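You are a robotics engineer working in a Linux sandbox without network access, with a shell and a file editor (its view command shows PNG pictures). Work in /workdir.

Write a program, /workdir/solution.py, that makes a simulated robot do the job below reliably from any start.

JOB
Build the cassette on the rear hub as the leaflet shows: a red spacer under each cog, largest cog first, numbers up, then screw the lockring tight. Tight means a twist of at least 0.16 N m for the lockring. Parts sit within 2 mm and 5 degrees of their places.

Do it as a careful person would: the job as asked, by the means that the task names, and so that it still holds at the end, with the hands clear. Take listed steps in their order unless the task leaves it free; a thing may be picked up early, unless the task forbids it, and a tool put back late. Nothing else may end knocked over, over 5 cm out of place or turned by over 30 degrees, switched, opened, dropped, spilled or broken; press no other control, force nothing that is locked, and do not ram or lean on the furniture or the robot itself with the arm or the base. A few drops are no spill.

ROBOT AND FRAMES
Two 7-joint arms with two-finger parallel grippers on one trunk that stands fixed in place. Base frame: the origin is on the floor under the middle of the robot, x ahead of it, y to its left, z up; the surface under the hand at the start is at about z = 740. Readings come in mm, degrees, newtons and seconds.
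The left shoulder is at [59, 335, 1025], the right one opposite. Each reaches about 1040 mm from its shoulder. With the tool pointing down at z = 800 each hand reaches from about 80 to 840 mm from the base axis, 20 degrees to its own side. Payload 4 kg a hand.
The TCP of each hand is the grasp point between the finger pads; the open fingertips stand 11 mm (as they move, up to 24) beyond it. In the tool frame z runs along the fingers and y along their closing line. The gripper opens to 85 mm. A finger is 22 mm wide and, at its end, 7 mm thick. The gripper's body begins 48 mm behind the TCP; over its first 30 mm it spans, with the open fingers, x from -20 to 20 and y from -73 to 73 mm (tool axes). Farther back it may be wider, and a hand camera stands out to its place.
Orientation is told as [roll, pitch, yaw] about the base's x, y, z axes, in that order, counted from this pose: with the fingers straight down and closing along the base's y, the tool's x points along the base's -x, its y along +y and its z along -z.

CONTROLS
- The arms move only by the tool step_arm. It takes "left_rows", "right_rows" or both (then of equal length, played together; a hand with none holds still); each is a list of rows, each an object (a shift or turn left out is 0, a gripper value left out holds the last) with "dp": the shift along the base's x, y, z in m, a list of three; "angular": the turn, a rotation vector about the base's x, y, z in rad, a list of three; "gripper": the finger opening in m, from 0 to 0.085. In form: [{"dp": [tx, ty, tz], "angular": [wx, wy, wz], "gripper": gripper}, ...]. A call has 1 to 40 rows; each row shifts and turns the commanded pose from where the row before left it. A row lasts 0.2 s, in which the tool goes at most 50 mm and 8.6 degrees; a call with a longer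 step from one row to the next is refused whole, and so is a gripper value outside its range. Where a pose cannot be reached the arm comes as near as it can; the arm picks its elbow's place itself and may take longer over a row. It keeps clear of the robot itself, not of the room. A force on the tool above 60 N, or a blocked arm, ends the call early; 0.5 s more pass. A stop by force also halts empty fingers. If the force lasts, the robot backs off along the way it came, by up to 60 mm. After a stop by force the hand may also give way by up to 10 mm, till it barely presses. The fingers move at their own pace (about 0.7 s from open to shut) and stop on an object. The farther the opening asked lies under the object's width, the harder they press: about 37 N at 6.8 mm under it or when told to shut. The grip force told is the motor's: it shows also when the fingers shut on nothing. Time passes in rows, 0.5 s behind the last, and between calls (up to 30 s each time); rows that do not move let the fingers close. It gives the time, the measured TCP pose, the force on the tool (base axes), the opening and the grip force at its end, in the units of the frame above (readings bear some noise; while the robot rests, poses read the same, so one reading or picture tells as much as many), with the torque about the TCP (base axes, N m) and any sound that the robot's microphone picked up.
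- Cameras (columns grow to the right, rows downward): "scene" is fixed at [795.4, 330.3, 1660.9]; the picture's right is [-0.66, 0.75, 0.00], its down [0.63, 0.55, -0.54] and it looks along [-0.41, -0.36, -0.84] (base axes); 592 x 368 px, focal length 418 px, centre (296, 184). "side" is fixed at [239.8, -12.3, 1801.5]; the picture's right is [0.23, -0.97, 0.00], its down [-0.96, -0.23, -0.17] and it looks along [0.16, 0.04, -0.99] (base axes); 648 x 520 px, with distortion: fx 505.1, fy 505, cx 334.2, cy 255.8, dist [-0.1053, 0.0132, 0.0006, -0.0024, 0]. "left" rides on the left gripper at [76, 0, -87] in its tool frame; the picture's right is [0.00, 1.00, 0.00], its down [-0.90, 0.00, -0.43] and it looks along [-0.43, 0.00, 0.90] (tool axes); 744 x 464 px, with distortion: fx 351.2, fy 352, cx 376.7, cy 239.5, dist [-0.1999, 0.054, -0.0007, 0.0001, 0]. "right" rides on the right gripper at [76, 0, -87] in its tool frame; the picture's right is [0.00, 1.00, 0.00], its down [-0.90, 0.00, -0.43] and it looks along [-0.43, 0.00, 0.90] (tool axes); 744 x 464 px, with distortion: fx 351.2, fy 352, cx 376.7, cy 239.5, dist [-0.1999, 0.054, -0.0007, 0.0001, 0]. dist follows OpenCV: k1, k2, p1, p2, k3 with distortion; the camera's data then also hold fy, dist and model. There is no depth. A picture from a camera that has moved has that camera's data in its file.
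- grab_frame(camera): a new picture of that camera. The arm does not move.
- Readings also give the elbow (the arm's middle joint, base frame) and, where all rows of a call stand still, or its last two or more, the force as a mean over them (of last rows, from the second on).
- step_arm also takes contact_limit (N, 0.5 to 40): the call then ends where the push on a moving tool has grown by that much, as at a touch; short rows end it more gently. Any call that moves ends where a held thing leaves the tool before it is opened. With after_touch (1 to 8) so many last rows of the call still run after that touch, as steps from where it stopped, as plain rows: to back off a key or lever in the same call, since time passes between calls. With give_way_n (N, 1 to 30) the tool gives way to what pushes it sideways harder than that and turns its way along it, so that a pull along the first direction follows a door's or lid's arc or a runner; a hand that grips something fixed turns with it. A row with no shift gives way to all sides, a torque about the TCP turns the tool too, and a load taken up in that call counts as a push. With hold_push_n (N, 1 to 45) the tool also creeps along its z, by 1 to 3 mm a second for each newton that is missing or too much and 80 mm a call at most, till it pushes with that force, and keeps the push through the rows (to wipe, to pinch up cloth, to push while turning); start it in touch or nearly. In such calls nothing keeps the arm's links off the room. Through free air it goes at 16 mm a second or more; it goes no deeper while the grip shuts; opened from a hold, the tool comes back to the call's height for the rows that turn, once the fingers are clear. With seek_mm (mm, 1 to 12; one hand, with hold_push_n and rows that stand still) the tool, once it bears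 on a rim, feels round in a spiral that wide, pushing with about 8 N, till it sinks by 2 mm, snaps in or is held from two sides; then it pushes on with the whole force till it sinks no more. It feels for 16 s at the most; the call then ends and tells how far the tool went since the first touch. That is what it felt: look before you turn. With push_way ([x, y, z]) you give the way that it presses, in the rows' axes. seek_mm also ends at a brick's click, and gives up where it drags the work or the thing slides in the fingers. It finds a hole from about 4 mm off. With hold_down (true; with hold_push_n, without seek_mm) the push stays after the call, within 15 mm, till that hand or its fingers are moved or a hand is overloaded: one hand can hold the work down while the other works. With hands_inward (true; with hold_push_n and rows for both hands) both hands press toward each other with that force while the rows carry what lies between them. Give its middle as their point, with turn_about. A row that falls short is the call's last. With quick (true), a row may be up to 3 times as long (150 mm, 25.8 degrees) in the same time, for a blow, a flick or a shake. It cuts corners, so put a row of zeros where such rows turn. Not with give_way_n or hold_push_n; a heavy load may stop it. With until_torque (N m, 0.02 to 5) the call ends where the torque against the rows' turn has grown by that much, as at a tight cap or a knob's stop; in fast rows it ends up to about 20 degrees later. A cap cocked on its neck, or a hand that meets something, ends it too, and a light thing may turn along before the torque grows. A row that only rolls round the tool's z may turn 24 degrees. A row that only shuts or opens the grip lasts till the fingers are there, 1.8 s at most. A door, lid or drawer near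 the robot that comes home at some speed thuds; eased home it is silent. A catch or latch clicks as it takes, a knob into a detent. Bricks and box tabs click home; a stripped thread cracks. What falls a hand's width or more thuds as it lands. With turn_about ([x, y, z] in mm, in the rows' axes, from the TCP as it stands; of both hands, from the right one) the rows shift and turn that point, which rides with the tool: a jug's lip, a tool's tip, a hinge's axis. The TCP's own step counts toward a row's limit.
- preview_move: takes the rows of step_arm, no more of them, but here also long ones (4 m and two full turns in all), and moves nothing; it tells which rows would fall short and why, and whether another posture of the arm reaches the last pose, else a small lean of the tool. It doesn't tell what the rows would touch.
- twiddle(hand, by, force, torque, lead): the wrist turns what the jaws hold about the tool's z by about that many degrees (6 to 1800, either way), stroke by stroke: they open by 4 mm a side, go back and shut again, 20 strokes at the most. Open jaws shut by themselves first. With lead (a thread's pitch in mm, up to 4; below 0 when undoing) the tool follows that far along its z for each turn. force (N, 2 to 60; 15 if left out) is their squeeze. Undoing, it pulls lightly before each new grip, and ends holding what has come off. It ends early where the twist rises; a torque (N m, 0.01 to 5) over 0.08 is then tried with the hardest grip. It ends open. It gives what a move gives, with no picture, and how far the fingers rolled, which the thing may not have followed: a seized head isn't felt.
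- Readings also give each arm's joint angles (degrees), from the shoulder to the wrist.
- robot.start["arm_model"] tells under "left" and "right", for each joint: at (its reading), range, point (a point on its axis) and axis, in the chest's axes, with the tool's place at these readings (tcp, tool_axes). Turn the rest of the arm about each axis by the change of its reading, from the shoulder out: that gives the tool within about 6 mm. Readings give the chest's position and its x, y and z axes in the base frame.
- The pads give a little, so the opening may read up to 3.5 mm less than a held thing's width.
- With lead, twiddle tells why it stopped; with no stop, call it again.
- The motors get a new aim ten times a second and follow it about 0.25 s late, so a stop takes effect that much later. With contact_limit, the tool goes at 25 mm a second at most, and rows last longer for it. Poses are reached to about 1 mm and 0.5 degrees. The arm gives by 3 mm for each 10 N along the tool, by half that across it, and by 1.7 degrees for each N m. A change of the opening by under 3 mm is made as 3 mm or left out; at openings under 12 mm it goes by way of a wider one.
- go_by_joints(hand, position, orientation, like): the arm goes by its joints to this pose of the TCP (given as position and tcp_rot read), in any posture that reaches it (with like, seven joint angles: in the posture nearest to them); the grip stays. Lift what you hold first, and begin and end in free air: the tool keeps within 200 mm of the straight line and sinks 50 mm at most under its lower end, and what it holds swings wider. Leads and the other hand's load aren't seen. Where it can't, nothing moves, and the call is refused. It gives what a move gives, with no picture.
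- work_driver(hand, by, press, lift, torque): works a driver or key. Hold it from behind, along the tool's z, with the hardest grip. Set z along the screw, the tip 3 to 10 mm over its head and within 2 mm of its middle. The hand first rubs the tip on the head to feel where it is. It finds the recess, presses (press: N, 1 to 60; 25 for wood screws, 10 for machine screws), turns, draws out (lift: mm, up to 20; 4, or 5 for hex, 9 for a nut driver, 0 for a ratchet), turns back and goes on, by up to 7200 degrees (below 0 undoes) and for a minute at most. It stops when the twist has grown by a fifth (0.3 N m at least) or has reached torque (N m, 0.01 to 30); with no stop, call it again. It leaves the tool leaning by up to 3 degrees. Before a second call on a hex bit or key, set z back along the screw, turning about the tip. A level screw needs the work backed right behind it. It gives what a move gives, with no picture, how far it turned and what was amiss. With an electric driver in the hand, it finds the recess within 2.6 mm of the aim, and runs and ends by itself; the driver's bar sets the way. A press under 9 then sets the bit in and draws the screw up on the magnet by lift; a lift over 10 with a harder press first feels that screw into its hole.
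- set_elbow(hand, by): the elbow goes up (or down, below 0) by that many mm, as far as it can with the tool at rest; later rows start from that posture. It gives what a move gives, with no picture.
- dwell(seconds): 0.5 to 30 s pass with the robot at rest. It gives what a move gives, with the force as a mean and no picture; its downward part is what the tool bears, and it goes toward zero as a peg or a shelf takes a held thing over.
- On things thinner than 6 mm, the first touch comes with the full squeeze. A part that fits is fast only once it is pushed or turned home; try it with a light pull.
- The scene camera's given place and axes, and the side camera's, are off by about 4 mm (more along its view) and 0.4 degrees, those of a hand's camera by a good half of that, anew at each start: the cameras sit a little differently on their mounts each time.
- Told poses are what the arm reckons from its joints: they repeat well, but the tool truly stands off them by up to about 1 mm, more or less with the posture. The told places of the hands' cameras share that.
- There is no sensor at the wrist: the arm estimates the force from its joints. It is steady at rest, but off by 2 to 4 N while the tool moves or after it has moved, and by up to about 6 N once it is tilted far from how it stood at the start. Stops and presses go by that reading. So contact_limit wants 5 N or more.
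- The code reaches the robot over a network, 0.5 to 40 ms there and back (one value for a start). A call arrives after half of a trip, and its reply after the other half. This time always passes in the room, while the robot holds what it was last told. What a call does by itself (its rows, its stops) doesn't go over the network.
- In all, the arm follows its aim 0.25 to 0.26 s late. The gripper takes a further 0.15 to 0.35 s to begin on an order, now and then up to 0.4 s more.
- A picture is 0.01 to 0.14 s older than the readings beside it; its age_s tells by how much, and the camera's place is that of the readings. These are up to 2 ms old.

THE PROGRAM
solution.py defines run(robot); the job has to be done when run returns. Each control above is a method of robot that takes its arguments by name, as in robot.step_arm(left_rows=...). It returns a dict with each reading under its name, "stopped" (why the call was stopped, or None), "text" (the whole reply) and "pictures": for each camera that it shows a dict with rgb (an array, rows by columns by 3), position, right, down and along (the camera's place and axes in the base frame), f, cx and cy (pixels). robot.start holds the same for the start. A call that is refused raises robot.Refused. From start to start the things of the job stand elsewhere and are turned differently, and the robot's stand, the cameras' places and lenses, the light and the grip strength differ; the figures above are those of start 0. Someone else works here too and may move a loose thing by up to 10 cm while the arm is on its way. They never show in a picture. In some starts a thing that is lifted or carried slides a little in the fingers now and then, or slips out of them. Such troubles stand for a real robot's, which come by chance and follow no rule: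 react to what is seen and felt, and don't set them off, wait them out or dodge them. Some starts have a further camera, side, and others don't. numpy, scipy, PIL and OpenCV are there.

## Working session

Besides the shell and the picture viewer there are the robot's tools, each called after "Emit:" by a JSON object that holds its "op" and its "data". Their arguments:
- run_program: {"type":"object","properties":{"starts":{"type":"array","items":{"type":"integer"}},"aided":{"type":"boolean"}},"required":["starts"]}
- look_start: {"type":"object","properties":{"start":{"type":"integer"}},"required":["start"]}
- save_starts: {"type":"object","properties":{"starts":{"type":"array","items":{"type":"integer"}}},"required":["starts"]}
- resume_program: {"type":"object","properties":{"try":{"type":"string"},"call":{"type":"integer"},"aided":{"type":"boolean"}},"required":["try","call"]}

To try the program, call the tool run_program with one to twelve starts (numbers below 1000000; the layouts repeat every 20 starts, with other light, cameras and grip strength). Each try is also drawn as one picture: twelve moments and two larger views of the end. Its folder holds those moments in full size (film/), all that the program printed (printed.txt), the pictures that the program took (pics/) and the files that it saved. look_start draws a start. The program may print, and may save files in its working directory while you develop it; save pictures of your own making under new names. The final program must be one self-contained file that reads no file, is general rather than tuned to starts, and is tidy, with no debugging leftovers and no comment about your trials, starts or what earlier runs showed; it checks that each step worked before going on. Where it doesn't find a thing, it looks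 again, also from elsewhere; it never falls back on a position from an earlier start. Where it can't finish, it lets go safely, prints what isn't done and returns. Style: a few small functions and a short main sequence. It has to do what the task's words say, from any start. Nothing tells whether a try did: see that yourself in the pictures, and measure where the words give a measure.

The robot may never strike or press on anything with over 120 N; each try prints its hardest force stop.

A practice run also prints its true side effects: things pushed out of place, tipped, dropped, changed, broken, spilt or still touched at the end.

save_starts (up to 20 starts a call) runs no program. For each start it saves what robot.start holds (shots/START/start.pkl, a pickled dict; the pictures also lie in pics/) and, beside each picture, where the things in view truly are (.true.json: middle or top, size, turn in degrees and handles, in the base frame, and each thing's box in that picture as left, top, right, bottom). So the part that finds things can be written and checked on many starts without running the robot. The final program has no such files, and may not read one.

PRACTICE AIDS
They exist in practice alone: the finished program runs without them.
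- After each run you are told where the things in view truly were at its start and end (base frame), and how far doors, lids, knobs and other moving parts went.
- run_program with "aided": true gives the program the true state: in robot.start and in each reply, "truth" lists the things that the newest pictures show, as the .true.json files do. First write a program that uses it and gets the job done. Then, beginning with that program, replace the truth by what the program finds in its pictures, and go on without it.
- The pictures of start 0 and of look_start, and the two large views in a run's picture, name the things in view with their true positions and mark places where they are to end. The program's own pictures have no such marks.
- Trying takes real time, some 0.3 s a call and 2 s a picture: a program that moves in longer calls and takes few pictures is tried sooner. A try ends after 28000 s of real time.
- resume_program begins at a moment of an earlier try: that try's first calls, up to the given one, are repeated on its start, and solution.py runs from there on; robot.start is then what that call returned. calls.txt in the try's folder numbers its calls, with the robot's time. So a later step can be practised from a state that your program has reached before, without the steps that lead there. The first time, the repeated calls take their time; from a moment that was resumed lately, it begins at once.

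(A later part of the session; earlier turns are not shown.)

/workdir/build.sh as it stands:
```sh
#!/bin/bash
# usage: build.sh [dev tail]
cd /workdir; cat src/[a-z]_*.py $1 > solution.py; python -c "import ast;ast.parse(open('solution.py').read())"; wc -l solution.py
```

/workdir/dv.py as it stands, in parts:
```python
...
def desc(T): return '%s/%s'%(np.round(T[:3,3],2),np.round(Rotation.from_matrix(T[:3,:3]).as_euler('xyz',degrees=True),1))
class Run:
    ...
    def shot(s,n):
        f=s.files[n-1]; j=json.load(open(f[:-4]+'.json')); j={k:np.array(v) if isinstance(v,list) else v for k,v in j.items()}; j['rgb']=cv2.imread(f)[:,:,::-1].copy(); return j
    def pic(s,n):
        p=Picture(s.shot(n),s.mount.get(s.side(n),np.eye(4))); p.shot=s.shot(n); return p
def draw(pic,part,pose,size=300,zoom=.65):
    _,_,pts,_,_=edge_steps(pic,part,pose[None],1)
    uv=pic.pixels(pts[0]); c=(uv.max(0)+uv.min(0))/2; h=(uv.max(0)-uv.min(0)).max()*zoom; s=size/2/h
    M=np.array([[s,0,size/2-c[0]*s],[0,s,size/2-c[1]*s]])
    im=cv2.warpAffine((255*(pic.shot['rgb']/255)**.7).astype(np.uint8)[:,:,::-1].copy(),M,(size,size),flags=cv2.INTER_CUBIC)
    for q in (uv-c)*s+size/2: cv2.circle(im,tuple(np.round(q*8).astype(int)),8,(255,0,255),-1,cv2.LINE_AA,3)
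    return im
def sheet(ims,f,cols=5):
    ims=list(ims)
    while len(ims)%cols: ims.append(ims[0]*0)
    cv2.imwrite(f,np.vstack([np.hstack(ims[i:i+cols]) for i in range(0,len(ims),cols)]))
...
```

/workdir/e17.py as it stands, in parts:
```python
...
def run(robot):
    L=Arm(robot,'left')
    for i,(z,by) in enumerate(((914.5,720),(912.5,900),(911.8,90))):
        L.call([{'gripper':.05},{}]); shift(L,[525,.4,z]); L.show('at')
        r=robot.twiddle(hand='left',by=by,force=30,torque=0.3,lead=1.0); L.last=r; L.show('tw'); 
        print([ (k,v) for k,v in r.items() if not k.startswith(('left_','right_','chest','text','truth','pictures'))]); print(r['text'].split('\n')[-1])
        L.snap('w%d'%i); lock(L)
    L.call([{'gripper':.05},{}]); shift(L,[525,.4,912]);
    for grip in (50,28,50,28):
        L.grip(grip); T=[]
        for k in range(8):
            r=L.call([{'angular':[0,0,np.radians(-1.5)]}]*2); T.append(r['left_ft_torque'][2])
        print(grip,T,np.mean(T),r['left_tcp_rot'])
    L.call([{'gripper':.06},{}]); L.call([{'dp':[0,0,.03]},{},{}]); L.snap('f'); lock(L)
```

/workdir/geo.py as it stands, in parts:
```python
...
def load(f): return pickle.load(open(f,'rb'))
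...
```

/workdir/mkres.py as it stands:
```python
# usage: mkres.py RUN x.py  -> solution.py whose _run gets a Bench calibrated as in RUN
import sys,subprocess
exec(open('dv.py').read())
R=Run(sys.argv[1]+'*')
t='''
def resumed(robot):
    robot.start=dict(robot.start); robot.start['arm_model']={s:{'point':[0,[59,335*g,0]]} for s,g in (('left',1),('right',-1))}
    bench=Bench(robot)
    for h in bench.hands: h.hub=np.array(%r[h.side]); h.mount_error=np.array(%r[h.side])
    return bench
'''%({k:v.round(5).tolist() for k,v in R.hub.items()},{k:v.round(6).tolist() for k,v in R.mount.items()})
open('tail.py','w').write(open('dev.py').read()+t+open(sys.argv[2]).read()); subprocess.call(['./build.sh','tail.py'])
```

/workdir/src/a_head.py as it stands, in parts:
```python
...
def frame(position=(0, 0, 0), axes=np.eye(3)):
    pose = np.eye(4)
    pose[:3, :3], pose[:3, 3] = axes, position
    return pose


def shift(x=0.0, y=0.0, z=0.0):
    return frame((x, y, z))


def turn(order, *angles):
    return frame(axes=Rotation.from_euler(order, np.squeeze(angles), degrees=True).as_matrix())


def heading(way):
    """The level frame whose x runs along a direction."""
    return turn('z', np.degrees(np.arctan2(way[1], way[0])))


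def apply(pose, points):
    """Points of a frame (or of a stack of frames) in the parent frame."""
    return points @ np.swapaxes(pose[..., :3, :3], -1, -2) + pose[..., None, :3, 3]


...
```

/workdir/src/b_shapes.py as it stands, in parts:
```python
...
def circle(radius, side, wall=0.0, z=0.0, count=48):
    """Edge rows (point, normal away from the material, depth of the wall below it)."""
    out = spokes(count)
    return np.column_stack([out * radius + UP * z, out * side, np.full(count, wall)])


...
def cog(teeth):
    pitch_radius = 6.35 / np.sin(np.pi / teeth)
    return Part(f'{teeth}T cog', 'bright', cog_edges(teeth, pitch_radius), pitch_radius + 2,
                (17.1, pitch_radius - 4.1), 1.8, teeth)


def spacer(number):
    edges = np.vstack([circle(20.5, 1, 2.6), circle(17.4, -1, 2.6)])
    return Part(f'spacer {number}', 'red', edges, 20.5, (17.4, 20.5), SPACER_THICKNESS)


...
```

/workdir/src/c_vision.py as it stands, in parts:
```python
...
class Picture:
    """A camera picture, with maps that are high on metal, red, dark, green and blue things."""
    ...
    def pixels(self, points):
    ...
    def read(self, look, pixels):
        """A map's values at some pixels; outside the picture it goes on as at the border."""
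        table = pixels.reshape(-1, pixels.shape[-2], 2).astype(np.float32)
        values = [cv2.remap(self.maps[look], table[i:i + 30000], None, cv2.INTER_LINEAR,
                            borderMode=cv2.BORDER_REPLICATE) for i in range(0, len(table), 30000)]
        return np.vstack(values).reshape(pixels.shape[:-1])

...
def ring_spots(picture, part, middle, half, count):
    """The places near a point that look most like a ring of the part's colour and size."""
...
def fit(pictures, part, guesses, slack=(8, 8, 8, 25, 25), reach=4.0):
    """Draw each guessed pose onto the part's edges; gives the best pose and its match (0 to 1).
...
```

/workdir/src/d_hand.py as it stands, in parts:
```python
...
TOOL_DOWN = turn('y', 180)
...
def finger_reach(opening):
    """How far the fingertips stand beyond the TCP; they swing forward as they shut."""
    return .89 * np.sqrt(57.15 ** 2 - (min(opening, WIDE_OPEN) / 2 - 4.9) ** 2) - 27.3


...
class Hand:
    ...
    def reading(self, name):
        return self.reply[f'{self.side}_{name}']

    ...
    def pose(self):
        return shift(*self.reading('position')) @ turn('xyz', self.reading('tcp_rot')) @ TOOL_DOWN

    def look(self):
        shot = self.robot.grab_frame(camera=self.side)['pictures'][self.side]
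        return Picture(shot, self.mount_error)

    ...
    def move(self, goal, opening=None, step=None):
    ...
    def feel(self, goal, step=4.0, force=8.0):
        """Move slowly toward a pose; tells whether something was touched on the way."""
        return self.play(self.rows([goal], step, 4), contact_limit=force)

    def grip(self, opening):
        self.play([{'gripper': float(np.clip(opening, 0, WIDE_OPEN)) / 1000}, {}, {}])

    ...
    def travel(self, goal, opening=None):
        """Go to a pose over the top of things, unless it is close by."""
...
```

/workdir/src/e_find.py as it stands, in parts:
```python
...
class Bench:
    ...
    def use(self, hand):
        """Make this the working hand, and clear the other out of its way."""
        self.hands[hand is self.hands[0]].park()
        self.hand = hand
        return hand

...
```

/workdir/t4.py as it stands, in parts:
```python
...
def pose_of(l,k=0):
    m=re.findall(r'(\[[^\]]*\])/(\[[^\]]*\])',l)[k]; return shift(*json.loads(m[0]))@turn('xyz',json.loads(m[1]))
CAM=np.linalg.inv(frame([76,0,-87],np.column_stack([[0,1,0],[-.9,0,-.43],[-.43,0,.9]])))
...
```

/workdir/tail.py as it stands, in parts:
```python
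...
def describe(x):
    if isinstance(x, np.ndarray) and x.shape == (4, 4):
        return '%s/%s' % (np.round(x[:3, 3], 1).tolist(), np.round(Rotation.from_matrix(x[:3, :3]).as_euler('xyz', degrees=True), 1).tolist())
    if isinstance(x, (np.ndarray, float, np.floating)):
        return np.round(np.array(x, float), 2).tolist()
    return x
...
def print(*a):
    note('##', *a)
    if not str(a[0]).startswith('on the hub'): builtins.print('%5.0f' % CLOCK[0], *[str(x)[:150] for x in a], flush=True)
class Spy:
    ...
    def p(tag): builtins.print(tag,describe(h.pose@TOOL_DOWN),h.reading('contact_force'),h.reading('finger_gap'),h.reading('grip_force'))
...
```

View /workdir/v/a.png

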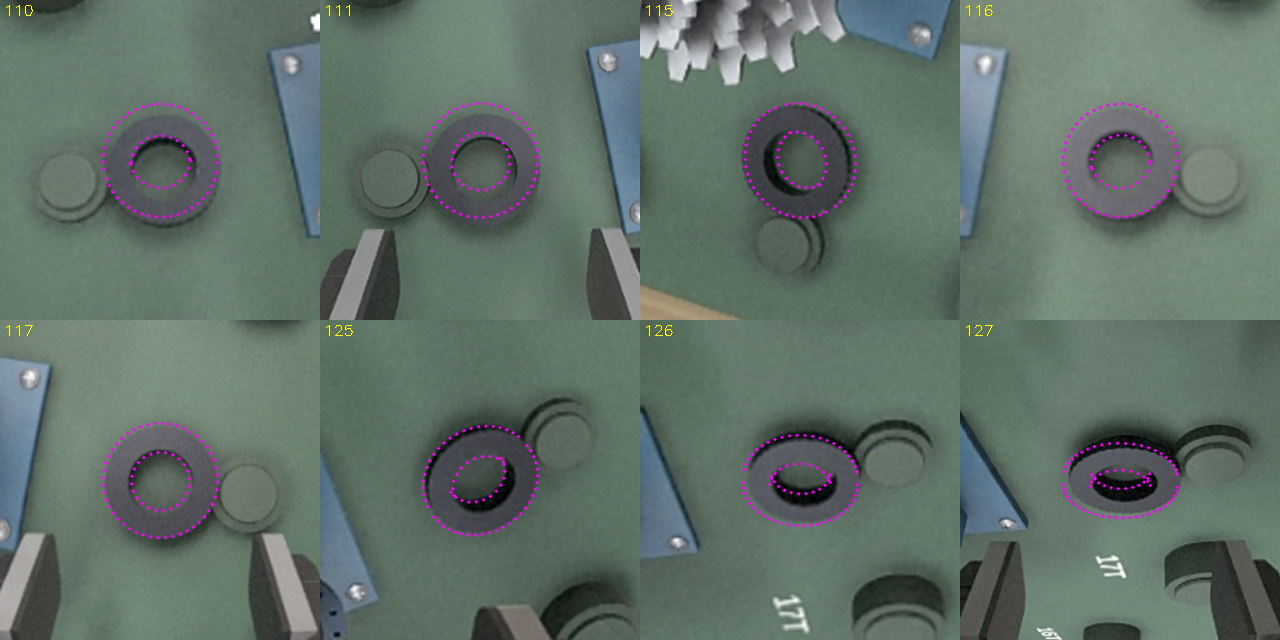

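```bash
cd /workdir; for r in 034 035 036 037 038; do d=$(ls -d runs/${r}*); echo "== $d"; awk '/^def _run/{p=1} p' $d/solution.py | tail -n +6 | cut -c1-260 | head -14; cut -c1-140 $d/printed.txt | head -40; done
```

```text
== runs/034_start40
start 157.1 [547.7, 94.0, 754.8] [0.1, 0.1, -49.9] [0.0, -1.3, 4.5] [-0.19, 0.03, 0.07] 85.1 0.3 None
79.5 158.5 [547.3, 94.0, 756.8] [0.0, 0.0, -49.9] [-1.1, -4.1, 8.0] [0.1, 0.05, 0.05] 80.5 3.6 None
76.3 159.7 [547.4, 93.7, 758.2] [0.0, 0.0, -49.9] [2.1, -1.1, 0.9] [0.16, 0.05, -0.01] 76.6 0.4 stopped in row 1 (right hand): the held thin
73 161.3 [547.4, 94.3, 759.5] [0.0, 0.0, -49.8] [1.8, 0.0, 5.4] [-0.03, 0.14, 0.03] 72.9 3.3 None
69.8 162.9 [548.0, 94.6, 761.4] [-0.3, -0.1, -49.9] [2.2, 0.6, -1.0] [-0.05, 0.07, -0.08] 71.3 0.2 stopped in row 3 (right hand): the held t
66 164.5 [548.2, 94.6, 762.9] [-0.3, -0.1, -49.9] [3.4, 0.5, 2.6] [0.04, 0.21, -0.12] 66.0 0.1 None
60 165.9 [548.7, 94.8, 764.4] [-0.2, -0.1, -49.9] [1.8, 0.3, 3.8] [-0.05, 0.13, -0.14] 60.4 0.4 None
up 167.7 [548.3, 94.4, 781.9] [-0.3, 0.0, -49.9] [1.9, -0.6, -0.5] [0.28, 0.11, -0.02] 60.1 0.1 None
== runs/035_start40
A [548.2, 93.5, 757.9] [0.1, -0.1] [-0.1, -2.4, 6.0] 77.9 2.5 
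  shut [548.7, 95.0, 764.2] [0.3, -0.3] [0.3, 0.0, 0.2] 63.4 0.7 stopped in row 3 (right hand): the held thing left
  again [548.8, 94.9, 764.3] [0.1, -0.3] [0.7, 0.0, 0.5] 62.0 0.0 
   up [548.6, 94.9, 784.1] [0.1, -0.3] [1.2, 0.2, -0.3] 62.0 0.2 
B [548.0, 93.2, 757.5] [0.0, -0.1] [-1.2, -2.5, 10.6] 77.9 4.2 
  shut [550.5, 94.7, 763.6] [0.2, -0.1] [3.8, 1.5, 5.2] 63.4 2.7 stopped in row 3 (right hand): the held thing left
  again [550.4, 94.7, 763.6] [0.2, -0.1] [3.1, 1.4, 5.5] 63.4 3.4 
   up [549.7, 93.6, 779.5] [0.3, -0.1] [2.7, -0.1, 1.2] 62.0 0.1 
C [546.8, 92.3, 757.7] [-0.2, -0.1] [-2.7, -1.8, 11.9] 78.9 6.3 
  shut [550.0, 94.7, 761.2] [0.4, -0.2] [2.4, 0.6, 3.1] 70.0 0.2 stopped in row 3 (right hand): the held thing left
  again [550.2, 94.8, 761.4] [0.4, -0.3] [2.6, 0.7, 3.1] 70.0 0.5 
   up [549.4, 94.1, 779.7] [0.5, -0.3] [1.2, -1.1, 0.0] 69.6 0.1 
D [548.1, 92.3, 758.0] [0.5, -0.3] [2.3, -0.2, 1.4] 77.2 0.1 
  shut [548.5, 92.7, 761.7] [0.1, -0.3] [-0.9, -1.7, 6.6] 70.0 2.8 
   up [548.4, 92.5, 777.9] [0.5, -0.3] [2.4, 0.7, 1.3] 69.3 0.1 
hold 10 [548.8, 94.2, 764.0] [0.3, 0.0] [0.7, -0.6, 10.0] 60.7 4.2 
   up [547.6, 92.8, 764.7] [0.0, -0.1] [1.8, -0.8, 1.3] 63.7 0.0 stopped in row 3 (right hand): the held thing left
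hold 25 [550.7, 96.2, 762.4] [-0.5, -0.3] [2.7, -0.3, 24.9] 65.3 20.9 
   up [550.7, 96.5, 763.9] [-1.1, 0.0] [1.7, -1.2, 0.9] 60.7 1.3 stopped in row 2 (right hand): the held thing left
== runs/036_start40
shut 73.6 1.5 [547.2, 94.2, 759.1] [-1.3, -2.9, 3.4] 73.9 1.9 
   up [547.5, 93.9, 769.2] [1.5, -0.9, -0.9] 73.6 0.0 
shut 73.1 1.5 [548.3, 93.5, 759.5] [1.5, 0.1, 3.0] 73.6 0.2 
   up [548.1, 93.3, 770.2] [0.7, 0.8, 0.3] 73.3 0.0 
shut 72.6 1.5 [548.3, 93.4, 759.3] [2.5, -1.3, 3.7] 73.6 1.2 
   up [547.6, 93.3, 769.5] [2.6, -0.7, 0.1] 73.3 0.1 
shut 72.1 1.5 [548.0, 93.3, 759.6] [1.4, 0.7, 1.8] 72.9 1.2 
   up [548.1, 93.6, 770.3] [1.6, -2.0, 0.6] 72.3 0.0 
shut 71.5 1.5 [548.1, 93.0, 760.9] [1.1, -0.6, 4.4] 71.6 2.2 
   up [547.8, 92.7, 769.6] [0.6, -0.3, -0.4] 71.3 0.0 
shut 72.6 3.5 [548.7, 93.0, 759.2] [1.7, 1.2, 5.0] 72.9 1.8 
   up [548.4, 92.8, 768.9] [0.7, 0.5, -0.5] 72.3 0.0 
shut 72.1 3.5 [548.7, 94.7, 761.5] [2.7, 0.2, 8.9] 70.3 5.9 
   up [548.2, 93.6, 766.3] [1.0, -1.9, 0.3] 72.3 0.1 stopped in row 6 (right hand): the held thing left
== runs/037_start40
            try: return h.grip(g)
            except Trouble: builtins.print('  (left)')
    def lift():
        try: h.move(shift(z=15)@h.pose,step=3)
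        except Trouble: builtins.print('  (left)')
        p('   up'); pic=h.look(); T,m=fit([pic],part,[part.pose,shift(z=14)@part.pose]); builtins.print('   cog',describe(T),round(m,2))
        if T[2,3]>754: h.feel(shift(z=-15)@h.pose,2,6)
        T[2,3]=746.3; part.pose=shift(*T[:3,3])@heading(T[:,0])
    h.move(shift(z=25)@h.pose,85)
    for lean in (30,45,60):
        w=72.9; face=part.pose@turn('z',round((130+18.2)/(180/17))*180/17)
        tool=face@shift(z=-1.8)@turn('y',lean)@TOOL_DOWN
        side=11 if apply(tool,np.array([[11,0,0]]))[0,2]<tool[2,3] else -11
        tool=tool@shift(-side,0,-finger_reach(w))
lean 30 [0.32, -0.38, -0.87] [0.56, -0.66, 0.5]
Traceback (most recent call last):
  File "solution.py", line 997, in run
    _run(Spy(robot)); builtins.print('sim %.0f s, real %.0f s, %d pictures' % (CLOCK[0], time.time() - T0, NPIC[0]), {k: round(v) for k, v i
    ~~~~^^^^^^^^^^^^
  File "solution.py", line 1024, in _run
    h.travel(shift(z=30)@tool,78); h.grip(78); h.feel(shift(z=-6)@tool,2,5); p('touch'); shut(62); p(' shut'); lift(); shut(85); h.move(shif
    ~~~~~~~~^^^^^^^^^^^^^^^^^^^^^
  File "solution.py", line 378, in travel
    self.move(backed_to(goal, self.hub[2, 3] + 45), opening)
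    ~~~~~~~~~^^^^^^^^^^^^^^^^^^^^^^^^^^^^^^^^^^^^^^^^^^^^^^^
  File "solution.py", line 358, in move
    raise Trouble(f'the {self.side} hand fell short of its goal')
<run_path>.Trouble: the right hand fell short of its goal
== runs/038_start40
            try: return h.grip(g)
            except Trouble: builtins.print('  (left)')
    def lift():
        try: h.move(shift(z=15)@h.pose,step=3)
        except Trouble: builtins.print('  (left)')
        p('   up'); pic=h.look(); T,m=fit([pic],part,[part.pose,shift(z=14)@part.pose]); builtins.print('   cog',describe(T),round(m,2))
        if T[2,3]>754: h.feel(shift(z=-15)@h.pose,2,6)
        T[2,3]=746.3; part.pose=shift(*T[:3,3])@heading(T[:,0])
    h.move(shift(z=25)@h.pose,85); h=bench.use(bench.hands[0]); part.pose=shift(548.6,91.7,746)@turn('z',-18.2)
    for lean in (30,45,60):
        w=72.9; face=part.pose@turn('z',round((130+18.2)/(180/17))*180/17)
        tool=face@shift(z=-1.8)@turn('y',lean)@TOOL_DOWN
        side=11 if apply(tool,np.array([[11,0,0]]))[0,2]<tool[2,3] else -11
        tool=tool@shift(-side,0,-finger_reach(w))
lean 30 [0.32, -0.38, -0.87] [0.56, -0.66, 0.5]
touch [550.8, 90.1, 761.1]/[0.0, 29.9, 130.0] [-0.1, 1.0, 0.3] 78.5 0.2
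 shut [551.1, 90.1, 763.1]/[0.0, 30.0, 130.0] [-0.3, 1.7, 4.1] 72.9 37.1
  (left)
   up [550.5, 90.0, 775.7]/[0.0, 29.9, 130.0] [1.5, 1.7, -0.8] 62.4 0.1
   cog [548.9, 93.2, 756.7]/[-17.2, 14.2, -15.2] 0.26
lean 45 [0.48, -0.52, -0.71] [0.48, -0.52, 0.71]
touch [547.4, 95.3, 762.8]/[0.5, 45.0, 133.4] [0.4, 1.1, 1.5] 78.5 0.3
  (left)
 shut [547.3, 95.1, 766.7]/[0.5, 45.5, 133.3] [0.7, 0.6, 0.5] 62.4 0.0
   up [547.3, 95.2, 781.6]/[0.5, 45.5, 133.3] [1.5, 0.8, -0.4] 62.4 0.1
   cog [549.4, 94.9, 743.7]/[-16.7, -2.1, -17.1] 0.22
lean 60 [0.57, -0.65, -0.5] [0.33, -0.38, 0.87]
Traceback (most recent call last):
  File "solution.py", line 997, in run
    _run(Spy(robot)); builtins.print('sim %.0f s, real %.0f s, %d pictures' % (CLOCK[0], time.time() - T0, NPIC[0]), {k: round(v) for k, v i
    ~~~~^^^^^^^^^^^^
  File "solution.py", line 1024, in _run
    h.travel(shift(z=30)@tool,78); h.grip(78); h.feel(shift(z=-6)@tool,2,5); p('touch'); shut(62); p(' shut'); lift(); shut(85); h.move(shif
    ~~~~~~~~^^^^^^^^^^^^^^^^^^^^^
  File "solution.py", line 378, in travel
    self.move(backed_to(goal, self.hub[2, 3] + 45), opening)
    ~~~~~~~~~^^^^^^^^^^^^^^^^^^^^^^^^^^^^^^^^^^^^^^^^^^^^^^^
  File "solution.py", line 358, in move
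    raise Trouble(f'the {self.side} hand fell short of its goal')
<run_path>.Trouble: the left hand fell short of its goal
```

```bash
cd /workdir; cat > xlib.py <<'E'
def say(h,tag): builtins.print(tag,describe(h.pose[:3,3]),h.reading('contact_force'),h.reading('finger_gap'),h.reading('grip_force'),(h.reply['stopped'] or '')[-25:])
def raw(h,rows,**k):
    h.reply=h.robot.step_arm(**{h.side+'_rows':rows},**k); return h.reply['stopped']
def shut(h,g):
    for k in range(3):
        if not raw(h,[{'gripper':g/1000},{},{}]): return
def relocate(h,part,z,yaw):
    h.travel(shift(*part.pose[:2,3],z+75)@turn('z',yaw)@TOOL_DOWN@shift(12),85); pic=h.look()
    spots=ring_spots(pic,part,np.r_[part.pose[:2,3],z],25,2)
    T,m=fit([pic],part,[shift(*s)@heading(part.pose[:,0])@sp for s in spots for sp in part.spins],(8,8,.01,.01,.01))
    part.pose=T; builtins.print('  at',describe(T),round(m,2))
def lift(h):
    for dz,n in ((1,4),(3,4),(3,4)):
        st=raw(h,[{'dp':[0,0,dz/1000]}]*n); say(h,'   up')
        if st: return False
    ok=h.reading('grip_force')>8
    if ok:
        h.look(); raw(h,[{'dp':[0,0,-.002]}]*14,contact_limit=5)
    return ok
E
cat > x3.py <<'E'
def _run(robot):
    bench=resumed(robot); h=bench.hands[1]; part=cog(17); part.pose=shift(548.6,91.7,746)@turn('z',-18.2)
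    h.move(shift(z=25)@h.pose,85); h=bench.use(bench.hands[0]); R=part.radius
    relocate(h,part,746,130)
    tool=part.pose@turn('z',150)@shift(z=-1.8+finger_reach(14))@TOOL_DOWN
    h.travel(shift(z=30)@tool,0); shut(h,0); h.feel(shift(z=-6)@tool,2,5); say(h,'inside'); shut(h,6); say(h,' o6');raw(h,[{'dp':[0,0,-.001]}]); shut(h,30); say(h,' open'); lift(h)
    shut(h,0); h.move(shift(z=40)@h.pose)
    for lean,off in ((30,1),(45,0),(15,2),(30,2.5)):
        relocate(h,part,746,130)
        spins=[(k+.5)*180/17 for k in range(34)]
        yaw0=np.degrees(np.arctan2(part.pose[1,0],part.pose[0,0]))
        spin=min(spins,key=lambda s:abs((s+yaw0-130+180)%360-180))
        tips=apply(turn('z',-spin),np.array([[R*np.sin(a),-R*np.cos(a),0] for a in (np.arange(17)+.5)*2*np.pi/17]))
        x=tips[np.argmax(tips[:,1]),0]; builtins.print('lean',lean,'tips',x,tips[np.argmin(tips[:,1]),0])
        w=72.9; face=part.pose@turn('z',spin)@shift(x,0,-1.8)
        tool=face@turn('y',lean)@TOOL_DOWN
        side=11 if apply(tool,np.array([[11,0,0]]))[0,2]<tool[2,3] else -11
        tool=tool@shift(-side,0,-finger_reach(w))
        inward=(tool[:3,0]*-np.sign(side))*[1,1,0]; inward/=np.linalg.norm(inward)
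        tool=shift(*(-off*inward))@tool
        h.travel(shift(z=30)@tool,78); h.grip(78); h.feel(shift(z=4)@tool,2,5); h.feel(shift(z=-6)@tool,1,5); builtins.print('   goal',describe(tool[:3,3])); say(h,'touch'); shut(h,62); say(h,' shut'); lift(h); shut(h,85); h.move(shift(z=30)@h.pose)
    relocate(h,part,746,130)
E
cat xlib.py x3.py > xx.py; python mkres.py 033 xx.py
```

```text
1044 solution.py
```

Emit:
{"op": "resume_program", "data": {"try": "033_start40", "call": 80}}

```text
start 40: the program ran to its end; ended at 298 s after 90 calls; force stops 1, the hardest at 60 N; side effects: none; picture: runs/040_start40/film.png
truly, at the start (base frame, mm): cassette spacer middle [374.0, 207.0, 755.0], turned -90.0 degrees; twenty-one-tooth cog middle [570.0, 186.0, 761.0], turned -90.0 degrees; cassette spacer middle [374.0, 138.0, 755.0], turned -90.0 degrees; nineteen-tooth cog middle [635.0, 90.0, 761.0], turned -90.0 degrees; cassette spacer middle [374.0, 69.0, 755.0], turned -90.0 degrees; seventeen-tooth cog middle [635.0, -88.0, 761.0], turned -90.0 degrees; cassette spacer middle [374.0, 0.0, 755.0], turned -90.0 degrees; sixteen-tooth cog middle [568.0, -190.0, 761.0], turned -90.0 degrees; cassette spacer middle [374.0, -69.0, 755.0], turned -90.0 degrees; fifteen-tooth cog middle [458.0, 198.0, 761.0], turned -90.0 degrees; cassette spacer middle [374.0, -138.0, 755.0], turned -90.0 degrees; fourteen-tooth cog middle [462.0, 103.0, 761.0], turned -90.0 degrees; cassette spacer middle [374.0, -207.0, 755.0], turned -90.0 degrees; thirteen-tooth cog middle [462.0, -103.0, 761.0], turned -90.0 degrees; cassette spacer middle [442.0, 0.0, 755.0], turned -90.0 degrees; twelve-tooth cog middle [458.0, -198.0, 761.0], turned -90.0 degrees
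truly, at the end (base frame, mm): cassette spacer middle [374.0, 207.0, 755.0], turned -90.0 degrees; twenty-one-tooth cog middle [570.0, 188.0, 761.0], turned -90.0 degrees; cassette spacer middle [374.0, 138.0, 755.0], turned -90.0 degrees; nineteen-tooth cog middle [631.0, 93.0, 762.0], turned -92.0 degrees; cassette spacer middle [374.0, 69.0, 755.0], turned -90.0 degrees; seventeen-tooth cog middle [555.0, 92.0, 745.0], turned 40.0 degrees; cassette spacer middle [374.0, 0.0, 755.0], turned -90.0 degrees; sixteen-tooth cog middle [568.0, -190.0, 761.0], turned -90.0 degrees; cassette spacer middle [374.0, -69.0, 755.0], turned -90.0 degrees; fifteen-tooth cog middle [458.0, 198.0, 761.0], turned -90.0 degrees; cassette spacer middle [374.0, -138.0, 755.0], turned -90.0 degrees; fourteen-tooth cog middle [462.0, 103.0, 761.0], turned -90.0 degrees; cassette spacer middle [374.0, -207.0, 755.0], turned -90.0 degrees; thirteen-tooth cog middle [462.0, -103.0, 761.0], turned -90.0 degrees; cassette spacer middle [442.0, 0.0, 755.0], turned -90.0 degrees; twelve-tooth cog middle [458.0, -198.0, 761.0], turned -90.0 degrees
  at [549.3, 91.6, 746.0]/[0.0, -0.0, -18.4] 0.95
inside [549.6, 91.4, 767.4] [0.0, -0.2, 0.1] 0.0 34.8 far along as the tool got
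 o6 [549.8, 91.1, 767.8] [0.2, -0.1, 0.0] 5.9 0.1 
 open [550.2, 92.4, 770.1] [0.8, 0.5, -0.4] 30.4 0.1 
   up [550.1, 91.9, 773.9] [0.6, 0.7, -0.3] 30.4 0.1 
   up [550.1, 92.0, 786.5] [-0.2, -0.5, -0.2] 30.4 0.1 
   up [550.0, 91.7, 797.9] [1.1, -0.4, -0.8] 30.4 0.3 
  at [550.6, 93.3, 746.0]/[0.0, -0.0, -18.8] 0.96
lean 30 tips 3.37313873298388 3.3731387329838634
   goal [548.96, 95.05, 762.79]
touch [549.5, 94.2, 761.0] [0.3, 0.4, 0.6] 78.5 0.3 far along as the tool got
 shut [549.8, 94.4, 763.2] [0.1, 1.2, 4.5] 71.9 36.5 
   up [548.9, 94.6, 764.3] [0.8, 1.2, -0.9] 71.9 36.7 
   up [548.9, 94.5, 776.8] [0.5, 0.0, -0.8] 71.9 36.2 
   up [548.7, 94.2, 788.9] [0.6, 0.8, -0.3] 71.9 36.3 
  at [551.5, 93.4, 746.0]/[0.0, -0.0, -18.6] 0.93
lean 45 tips 3.37313873298388 3.3731387329838634
   goal [547.03, 97.8, 762.66]
touch [546.9, 97.3, 761.5] [-0.4, 1.4, 0.4] 78.5 0.1 far along as the tool got
 shut [546.6, 97.6, 763.4] [-0.9, 1.6, 3.7] 71.9 34.4 
   up [546.4, 98.0, 765.3] [0.5, 1.6, -1.2] 71.9 34.6 
   up [547.0, 97.3, 777.1] [-0.1, 0.8, -0.5] 71.9 41.0 
   up [547.0, 97.9, 789.3] [0.9, 1.6, 0.0] 71.9 41.6 
  at [552.7, 93.4, 746.0]/[0.0, -0.0, -18.4] 0.98
lean 15 tips 3.37313873298388 3.3731387329838634
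   goal [553.63, 92.42, 761.64]
touch [553.7, 92.0, 759.6] [1.4, -0.1, 0.3] 77.9 0.5 far along as the tool got
 shut [555.8, 91.1, 765.7] [-0.5, 0.8, 8.2] 62.4 2.9 
   up [554.4, 91.7, 765.8] [0.2, -0.1, 1.7] 62.0 0.3 
   up [553.7, 92.0, 775.5] [0.8, 0.4, -1.0] 62.0 0.0 
   up [553.5, 92.4, 787.5] [0.1, 0.2, -0.7] 62.0 0.1 
  at [553.9, 92.9, 746.0]/[0.0, -0.0, -18.1] 0.98
lean 30 tips -3.3731387329838554 -3.3731387329838607
   goal [555.54, 90.56, 762.79]
touch [555.5, 90.7, 761.0] [0.6, 1.3, 0.2] 77.9 0.6 far along as the tool got
 shut [555.3, 90.6, 763.2] [-0.4, 1.7, 3.8] 72.9 38.7 
   up [555.3, 89.9, 765.1] [1.1, 1.1, 0.0] 72.9 38.7 
   up [555.4, 90.0, 777.4] [1.0, 0.6, -0.3] 72.9 38.0 
   up [555.8, 90.5, 789.5] [1.5, 0.7, -1.8] 72.9 38.7 
  at [554.5, 92.5, 746.0]/[0.0, -0.0, -18.3] 0.98
sim 298 s, real 80 s, 9 pictures {'step_arm': 69, 'grab_frame': 10}
```

```bash
cd /workdir; python - <<'E'
import json
j=json.load(open('shots/0/pics/000_scene.true.json')); t=j.get('things',j) if isinstance(j,dict) else j
for x in t[:4]: print(x)
E
for r in 029_start40 039_start101; do echo $r; grep -E "calibration|examine|picked| load " runs/$r/log.txt | awk '{printf "%s %s ",$2,$3; $1=$2=$3=""; print substr($0,1,62)}' | head -52; done
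```

```text
{'name': 'cassette spacer', 'centre': [374.0, 207.0, 755.0], 'size': [41.0, 41.0, 3.0], 'yaw': -90.0, 'tilt': 0, 'foot_top_z': [754.0, 757.0], 'box': [370, 247, 387, 264]}
{'name': 'twenty-one-tooth cog', 'centre': [570.0, 186.0, 761.0], 'size': [89.0, 89.0, 2.0], 'yaw': -90.0, 'tilt': 0, 'foot_top_z': [760.0, 762.0], 'box': [297, 291, 339, 334]}
{'name': 'cassette spacer', 'centre': [374.0, 138.0, 755.0], 'size': [41.0, 41.0, 3.0], 'yaw': -90.0, 'tilt': 0, 'foot_top_z': [754.0, 757.0], 'box': [346, 230, 364, 246]}
{'name': 'nineteen-tooth cog', 'centre': [635.0, 90.0, 761.0], 'size': [81.0, 81.0, 2.0], 'yaw': -90.0, 'tilt': 0, 'foot_top_z': [760.0, 762.0], 'box': [245, 286, 283, 324]}
029_start40
p6 calibration    [524.24, 1.91, 891.26, -0.79, -2.24, -0.98, -0.06, 0.11, 0.
p6 calibration    [524.26, 1.9, 894.92, -0.81, -0.72, -4.1, -0.08, 0.12, 0.02
p12 calibration    [524.79, 0.58, 889.89, -0.71, -1.74, -0.8, -0.01, 0.11, -0.
p12 calibration    [524.79, 0.6, 894.42, -0.72, 0.14, -4.68, -0.03, 0.12, -0.0
p15 examine    spacer 1 [441.8, 0.5, 756.7]/[0.1, -0.8, 0.5] 1.0 [1.0, 0.9
p15 picked    [442.0, 0.0, 768.7]/[-0.1, -0.6, 0.6] 40.9 [-0.2, 0.3, 0.4]
p16 load    [-0.8, 0.3, 1.4]/[-0.0, 0.5, 0.1] 0.9
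p19 examine    21T cog [569.4, 186.5, 762.1]/[0.0, 0.1, 0.0] 1.0 [1.0, 1.0
p19 picked    [586.8, 194.3, 766.3]/[-0.1, -0.2, 25.5] 86.8 [4.3, 0.0, 1.
p20 load    [-1.3, -0.5, 0.4]/[0.3, 0.6, -2.7] 0.87
p23 examine    spacer 2 [373.2, 1.9, 757.3]/[-0.2, 0.5, 0.1] 1.0 [1.0, 0.9
p23 picked    [372.9, 2.4, 769.3]/[0.5, 0.3, 100.4] 40.9 [2.0, 0.7, -0.9]
p24 load    [-0.5, -0.5, 1.0]/[-0.1, -0.3, 0.2] 0.97
p27 examine    19T cog [634.1, 90.6, 762.8]/[0.1, 0.3, 19.0] 1.0 [1.0, 0.9
p27 picked    [634.5, 90.6, 767.8]/[0.0, 0.2, 19.0] 80.9 [1.1, 0.0, 2.2]
p28 load    [0.3, 0.6, -0.7]/[0.1, -0.4, 0.0] 0.77
p31 examine    spacer 3 [373.4, -67.5, 757.6]/[-0.4, 2.0, -0.6] 1.0 [1.0, 
p31 picked    [373.3, -67.5, 770.7]/[-1.6, 0.9, -60.7] 41.2 [1.8, 1.3, 1.
p32 load    [-0.1, -0.5, 0.1]/[0.2, -1.4, -0.5] 0.97
p35 examine    17T cog [634.0, -85.8, 763.2]/[0.3, 0.5, 21.2] 0.99 [1.0, 0
p35 picked    [635.0, -85.6, 770.1]/[-0.2, 0.7, -10.4] 72.9 [0.8, -0.3, 2
p36 load    [1.2, 0.6, -1.4]/[0.9, -1.4, 0.3] 0.79
p37 load    [-0.1, 0.3, 0.1]/[-0.2, 0.6, -0.1] 0.85
p40 examine    spacer 4 [373.8, 69.6, 756.9]/[0.4, -0.9, 0.1] 1.0 [1.0, 1.
p40 picked    [373.9, 69.0, 769.3]/[0.3, -0.8, 0.2] 40.9 [1.6, 0.3, -0.7]
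p41 load    [-0.6, -0.4, 1.2]/[-0.3, 1.8, 0.1] 0.86
p44 examine    16T cog [567.4, -188.0, 762.7]/[0.1, 0.4, 0.0] 1.0 [1.0, 0.
p44 picked    [567.5, -188.5, 769.7]/[-0.1, -0.1, -22.5] 68.6 [2.2, -0.6,
p45 load    [1.1, -0.3, -1.6]/[-0.0, -1.1, 0.0] 0.85
p48 examine    spacer 5 [373.8, -136.4, 756.9]/[-0.1, 0.9, -0.0] 1.0 [1.0,
p48 picked    [373.4, -136.5, 769.2]/[-0.9, 0.2, -80.3] 40.9 [1.5, 1.2, -
p49 load    [-0.4, -0.0, 1.2]/[-0.1, -0.6, -0.1] 0.98
p52 examine    15T cog [457.4, 198.3, 761.7]/[0.1, -0.1, -0.0] 1.0 [1.0, 0
p52 picked    [457.5, 198.0, 769.9]/[0.2, -0.2, 24.2] 64.7 [0.6, 0.2, -0.
p53 load    [0.6, 0.3, -0.5]/[-0.7, 1.1, 0.0] 0.86
p56 examine    spacer 6 [373.9, 138.4, 756.6]/[-0.4, -0.5, 0.0] 1.0 [1.0, 
p56 picked    [374.1, 138.5, 768.6]/[-0.6, -0.2, 0.4] 40.9 [1.1, -2.1, 0.
p57 load    [0.0, 0.4, 0.4]/[1.0, 1.3, -0.6] 0.87
p60 examine    14T cog [461.1, 103.3, 763.5]/[-0.0, 0.4, 25.7] 0.98 [1.0, 
p60 picked    [461.5, 102.7, 773.6]/[0.0, 0.7, 25.7] 60.7 [0.8, -0.5, 0.6
p61 load    [0.3, 0.1, -1.8]/[0.0, -2.3, -0.1] 0.86
p64 examine    spacer 7 [373.5, 207.5, 757.7]/[0.1, 0.7, 0.2] 1.0 [1.0, 0.
p64 picked    [373.7, 207.4, 770.2]/[0.8, -0.2, 80.3] 40.9 [-0.2, 0.2, 0.
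p65 load    [-0.6, -1.1, 1.0]/[-0.2, -0.6, 0.3] 0.98
p68 examine    13T cog [461.6, -101.4, 761.6]/[-0.2, 0.1, 0.0] 1.0 [1.0, 1
p68 picked    [461.4, -101.4, 773.2]/[-0.3, 0.0, 0.3] 56.8 [1.9, 0.1, 0.5
p69 load    [0.9, 0.4, -0.2]/[1.1, -0.9, -0.0] 0.89
p72 examine    spacer 8 [373.9, -205.6, 757.5]/[0.2, 1.2, 0.1] 1.0 [1.0, 1
p72 picked    [374.5, -205.4, 775.2]/[-0.7, 0.4, -79.8] 40.9 [1.8, 0.4, -
p73 load    [0.5, 0.2, 0.4]/[0.2, -1.7, -0.9] 0.99
p76 examine    12T cog [457.4, -196.5, 762.1]/[1.0, 0.3, 0.1] 1.0 [1.0, 1.
p76 picked    [458.1, -197.3, 778.8]/[1.0, 0.4, -30.0] 52.8 [1.8, 0.6, 0.
039_start101
p6 calibration    [573.5, 50.46, 895.02, 2.74, -2.88, -1.4, -0.06, -0.06, 0.1
p6 calibration    [573.5, 50.46, 894.42, 2.74, -3.13, -0.89, -0.06, -0.06, 0.
p12 calibration    [574.02, 49.37, 893.42, 0.15, -1.94, -0.81, -0.03, 0.07, 0.
p12 calibration    [574.03, 49.36, 895.12, 0.16, -1.23, -2.29, -0.04, 0.07, 0.
p17 examine    spacer 1 [490.7, 49.4, 758.6]/[-0.0, 1.9, -1.1] 0.98 [1.0, 
p17 picked    [490.5, 49.7, 771.6]/[-0.2, 0.4, -0.7] 41.2 [3.4, -2.2, -0.
p18 load    [0.4, 0.2, -0.3]/[0.1, 0.7, -0.1] 0.94
p21 examine    21T cog [619.0, 235.2, 762.9]/[-0.1, 0.1, 0.2] 1.0 [1.0, 0.
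p21 picked    [636.7, 243.5, 767.2]/[-0.3, -0.0, 26.0] 86.8 [8.6, 1.1, -2
p22 load    [-0.9, -0.5, 0.6]/[-0.1, 1.0, -1.1] 0.91
p25 examine    spacer 2 [422.8, 49.6, 758.8]/[-0.5, 2.0, 0.1] 1.0 [1.0, 0.
p25 picked    [422.5, 50.0, 771.4]/[-0.1, -0.5, 0.3] 41.2 [3.1, -1.2, -0.
p26 load    [0.0, 0.4, 2.4]/[0.2, 0.9, 0.1] 0.87
p27 load    [1.1, -0.1, -0.9]/[0.2, 0.4, -0.1] 0.88
p30 examine    19T cog [684.0, 139.2, 763.2]/[-0.2, 0.3, 0.1] 1.0 [1.0, 0.
p30 picked    [684.4, 138.8, 766.7]/[0.2, 0.2, 19.0] 80.8 [3.1, 1.0, -0.3
p31 load    [0.1, -0.0, -0.4]/[-0.3, -0.2, -0.0] 0.82
p34 examine    spacer 3 [423.2, 118.4, 757.9]/[0.1, 1.2, 0.7] 1.0 [1.0, 0.
p34 picked    [423.3, 118.3, 769.5]/[0.2, -0.0, 0.7] 40.8 [2.4, 0.2, -2.8
p35 load    [0.7, 0.3, -0.0]/[-0.2, 1.1, 0.1] 0.9
p38 examine    17T cog [682.8, -37.6, 762.7]/[0.0, 0.4, 0.0] 0.96 [0.99933
p38 picked    [682.1, -37.3, 768.8]/[-0.3, -9.7, 0.0] 72.8 [1.6, 1.3, 0.8
p39 load    [0.5, 0.3, -0.4]/[0.9, -0.5, 0.1] 0.64
p42 examine    spacer 4 [421.7, -19.2, 757.6]/[-1.5, 0.1, -0.2] 1.0 [1.0, 
p42 picked    [421.7, -19.3, 770.1]/[-0.0, -0.0, -0.4] 40.8 [1.7, -0.8, 1
p43 load    [0.7, -0.2, 0.5]/[0.1, 1.5, -0.1] 0.92
p46 examine    16T cog [615.9, -139.3, 763.6]/[0.6, -0.0, 0.0] 0.99 [1.0, 
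p46 picked    [615.7, -139.4, 771.4]/[-0.3, -0.0, -22.3] 68.8 [0.1, -0.5,
p47 load    [2.6, -1.2, -1.0]/[-1.6, -1.0, -0.2] 0.75
p48 load    [1.6, -0.8, 0.8]/[-0.9, 0.5, -0.1] 0.79
p51 examine    spacer 5 [423.2, 187.5, 757.9]/[-0.4, 0.9, -0.6] 1.0 [0.998
p51 picked    [423.3, 187.5, 769.6]/[-0.2, 0.3, 19.2] 40.8 [1.0, 1.1, -2.
p52 load    [0.0, 0.2, 0.2]/[0.4, -0.0, -0.0] 0.98
p55 examine    15T cog [507.0, 248.5, 763.2]/[-0.1, 0.2, 2.6] 0.99 [1.0, 0
p55 picked    [507.3, 248.3, 770.2]/[0.0, 0.0, 26.7] 64.8 [1.4, 1.0, -0.3
p56 load    [0.8, 0.3, -1.1]/[-0.5, -0.9, -0.1] 0.91
p59 examine    spacer 6 [422.2, -87.9, 758.4]/[0.1, 1.4, 0.8] 1.0 [1.0, 0.
p59 picked    [422.2, -87.6, 770.5]/[0.0, -0.1, -59.3] 41.2 [0.4, 0.9, 1.
p60 load    [-0.3, -0.3, 0.1]/[0.6, 1.2, 0.4] 0.97
p63 examine    14T cog [511.3, 152.4, 762.6]/[-0.4, -0.1, 0.1] 1.0 [1.0, 0
p63 picked    [511.8, 152.5, 771.5]/[0.1, -0.1, 25.7] 60.8 [4.4, -0.3, -1
p64 load    [0.7, 0.9, -0.9]/[-0.5, -1.6, 0.1] 0.85
p67 examine    spacer 7 [423.2, 256.3, 758.3]/[-0.3, 1.2, 0.6] 1.0 [1.0, 1
p67 picked    [423.3, 256.6, 771.1]/[-0.2, -0.1, 20.7] 40.8 [3.2, 1.0, 0.
p68 load    [-0.1, 0.6, -0.2]/[0.3, -0.8, -0.0] 0.98
p71 examine    13T cog [510.4, -53.6, 763.3]/[-0.2, 0.3, 0.1] 1.0 [1.0, 0.
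p71 picked    [510.6, -53.6, 774.5]/[0.1, -0.0, 0.4] 56.8 [3.6, -2.5, 0.4
p72 load    [1.5, 0.2, -1.6]/[-0.5, -2.6, 0.0] 0.85
p75 examine    spacer 8 [422.3, -156.7, 758.0]/[0.1, 0.3, -0.1] 1.0 [1.0, 
p75 picked    [422.8, -156.7, 775.6]/[0.0, -0.0, -59.9] 41.2 [0.3, -0.2, 
p86 examine    spacer 8 [417.4, -244.7, 744.3]/[-0.3, 0.3, -0.0] 1.0 [1.0,
p86 picked    [418.6, -244.8, 762.3]/[0.0, -0.0, -100.1] 41.2 [-0.9, 0.1,
```

```bash
cd /workdir; cat > t10.py <<'E'
exec(open('dv.py').read())
MOUNT=frame((76,0,-87),np.array([[0,1,0],[-.9,0,-.43],[-.43,0,.9]]).T)
def inhand(R):
    out=[]; last=None
    for l in R.log:
        w=l.split()
        if len(w)<4: continue
        if w[2]=='examine': name=l[l.index('examine')+8:l.index('[')].strip(); ex=[json.loads(x) for x in re.findall(r'\[[^\]]*\]',l)[:2]]
        if w[2]=='picked': pk=[json.loads(x) for x in re.findall(r'\[[^\]]*\]',l)[:2]]; last=(name,ex,pk)
        if w[2]=='load' and last: out.append((int(w[1][1:]),)+last)
    return out
def toolpose(R,n):
    return R.pic(n).told@np.linalg.inv(MT)
S=pickle.load(open('shots/0/start.pkl','rb')); s=S['pictures']['left']
MT=np.linalg.inv(shift(*S['left_position'])@turn('xyz',S['left_tcp_rot'])@TOOL_DOWN)@Picture(s).told
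if __name__=='__main__':
  print(desc(MT))
  ims=[]
  for r,ns in (('039_start114',(17,18)),('039_start101',(18,26,27,35,52,60))):
    R=Run(r)
    for n,name,ex,pk in inhand(R):
        if n not in ns: continue
        part=spacer(1); tool=shift(*pk[0])@turn('xyz',pk[1])@TOOL_DOWN
        load=np.linalg.inv(tool)@shift(*ex[0][:2],757.2); p=R.pic(n); g=toolpose(R,n)@load
        T,m=fit([p],part,g); T2,m2=fit([p],part,g,(8,8,.01,25,25))
        print(r,n,desc(np.linalg.inv(g)@T),round(m,2),desc(np.linalg.inv(g)@T2),round(m2,2))
        ims.append(draw(p,part,T2,330))
  sheet(ims,'v/a.png',4)
E
python t10.py
```

```text
[ 76.05   0.03 -86.27]/[-25.5  -0.1  90. ]
039_start114 17 [-2.    0.71  1.4 ]/[-0.  -0.4 -0. ] 0.83 [-1.17  0.69 -0.  ]/[ 0.  -2.1 -0. ] 0.87
039_start114 18 [-2.05  0.71  1.49]/[ 0.3 -0.5 -0. ] 0.81 [-1.16  0.66  0.01]/[ 0.5 -2.1 -0. ] 0.87
039_start101 18 [ 0.56 -0.04  1.42]/[0.1 0.1 0. ] 0.93 [ 1.44 -0.09  0.01]/[ 0.2 -1.8 -0. ] 0.95
039_start101 26 [0.25 0.14 4.27]/[-0.   0.9  0. ] 0.87 [3.35 0.11 0.  ]/[-0.  -4.1 -0. ] 0.85
039_start101 27 [0.24 0.11 4.35]/[-0.   1.1 -0. ] 0.84 [ 3.48  0.09 -0.05]/[-0.2 -3.8  0. ] 0.81
039_start101 35 [ 0.27 -0.31  1.54]/[-0.1  1.  -0. ] 0.88 [ 1.31 -0.33 -0.01]/[-0.2 -0.9  0. ] 0.93
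039_start101 52 [ 0.37 -0.2   1.14]/[ 0.1 -0.2 -0. ] 0.98 [1.06 0.06 0.01]/[ 0.6 -1.6 -0. ] 0.99
039_start101 60 [-0.09  0.13  0.31]/[ 0.   1.1 -0. ] 0.97 [ 0.02 -0.06 -0.  ]/[-0.2  1.  -0. ] 0.97
```

View /workdir/v/a.png

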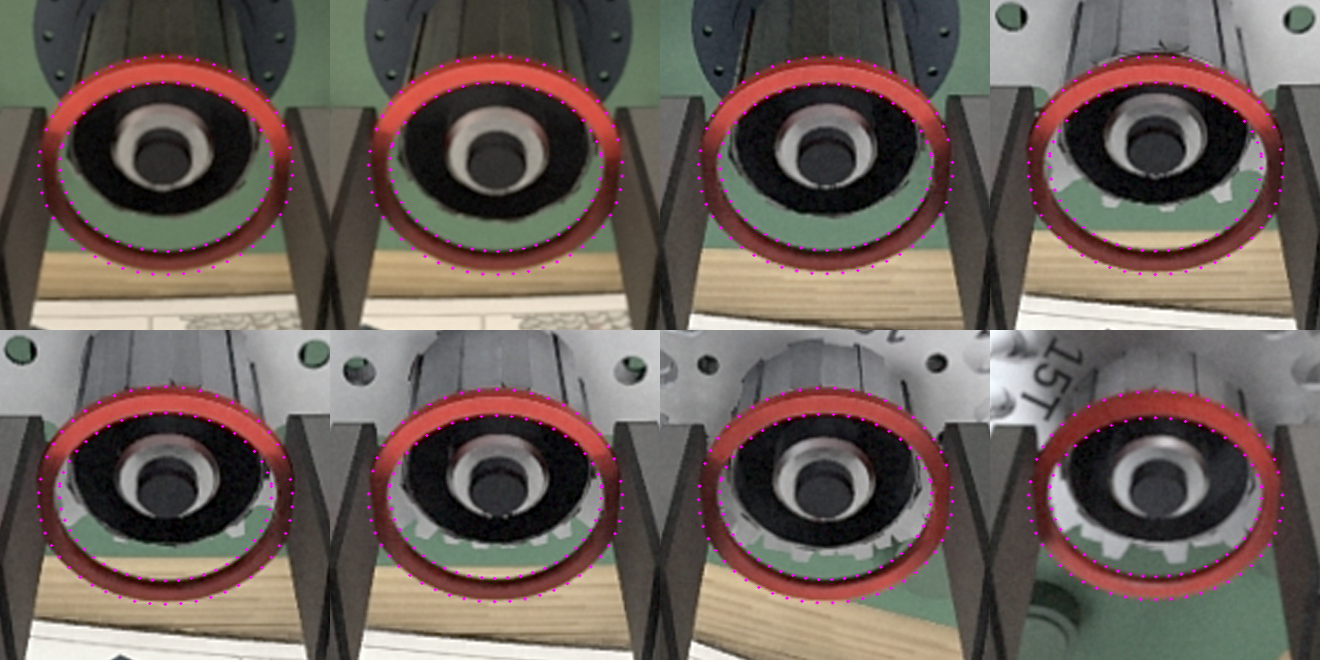

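```bash
cd /workdir; grep -l lockring runs/*/log.txt | while read f; do echo $f $(grep -E "found lockring|examine lockring" $f | cut -c1-75 | head -2 | tr '\n' ' '); done | cut -c1-200
```

```text
runs/026_start40/log.txt
runs/027_start40/log.txt
runs/029_start40/log.txt 58 p13 found lockring [642.2, 0.9, 756.6]/[0.6, -3.0, -1.6] 0.88 654 p80 examine lockring [641.7, 0.8, 757.2]/[0.9, -1.7, -1.6] 0.97 [0.96
runs/031_start40/log.txt 58 p13 found lockring [642.9, -0.0, 755.4]/[-1.2, -2.8, 1.9] 0.88
runs/032_start40/log.txt 58 p13 found lockring [641.7, 0.5, 757.0]/[-0.1, -2.5, 0.6] 0.88
runs/033_start40/log.txt 59 p13 found lockring [642.1, 0.7, 755.7]/[0.1, -2.4, -1.0] 0.87
runs/039_start101/log.txt 90 p15 found lockring [655.4, 54.2, 759.5]/[-0.6, 0.1, -0.3] 0.8 810 p111 examine lockring [657.5, 53.9, 755.5]/[-6.7, 0.2, 5.2] 0.76 [0.8
runs/039_start114/log.txt 83 p14 found lockring [566.5, -3.9, 748.1]/[9.7, 1.2, -1.1] 0.8
```

```bash
cd /workdir; python - <<'E'
exec(open('dv.py').read())
ims=[]
for r,n in (('039_start114',13),('039_start114',14),('039_start101',13),('039_start101',15)):
    R=Run(r); im=(255*(R.shot(n)['rgb']/255)**.8).astype(np.uint8)[:,:,::-1].copy(); p=R.pic(n)
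    q=p.pixels(np.array([[566.5,-3.9,748.1] if '114' in r else [655.4,54.2,759.5]]))[0]; cv2.circle(im,tuple(q.astype(int).tolist()),25,(255,0,255)); ims.append(im)
sheet(ims,'v/a.png',2)
E
```

```text
(no output)
```

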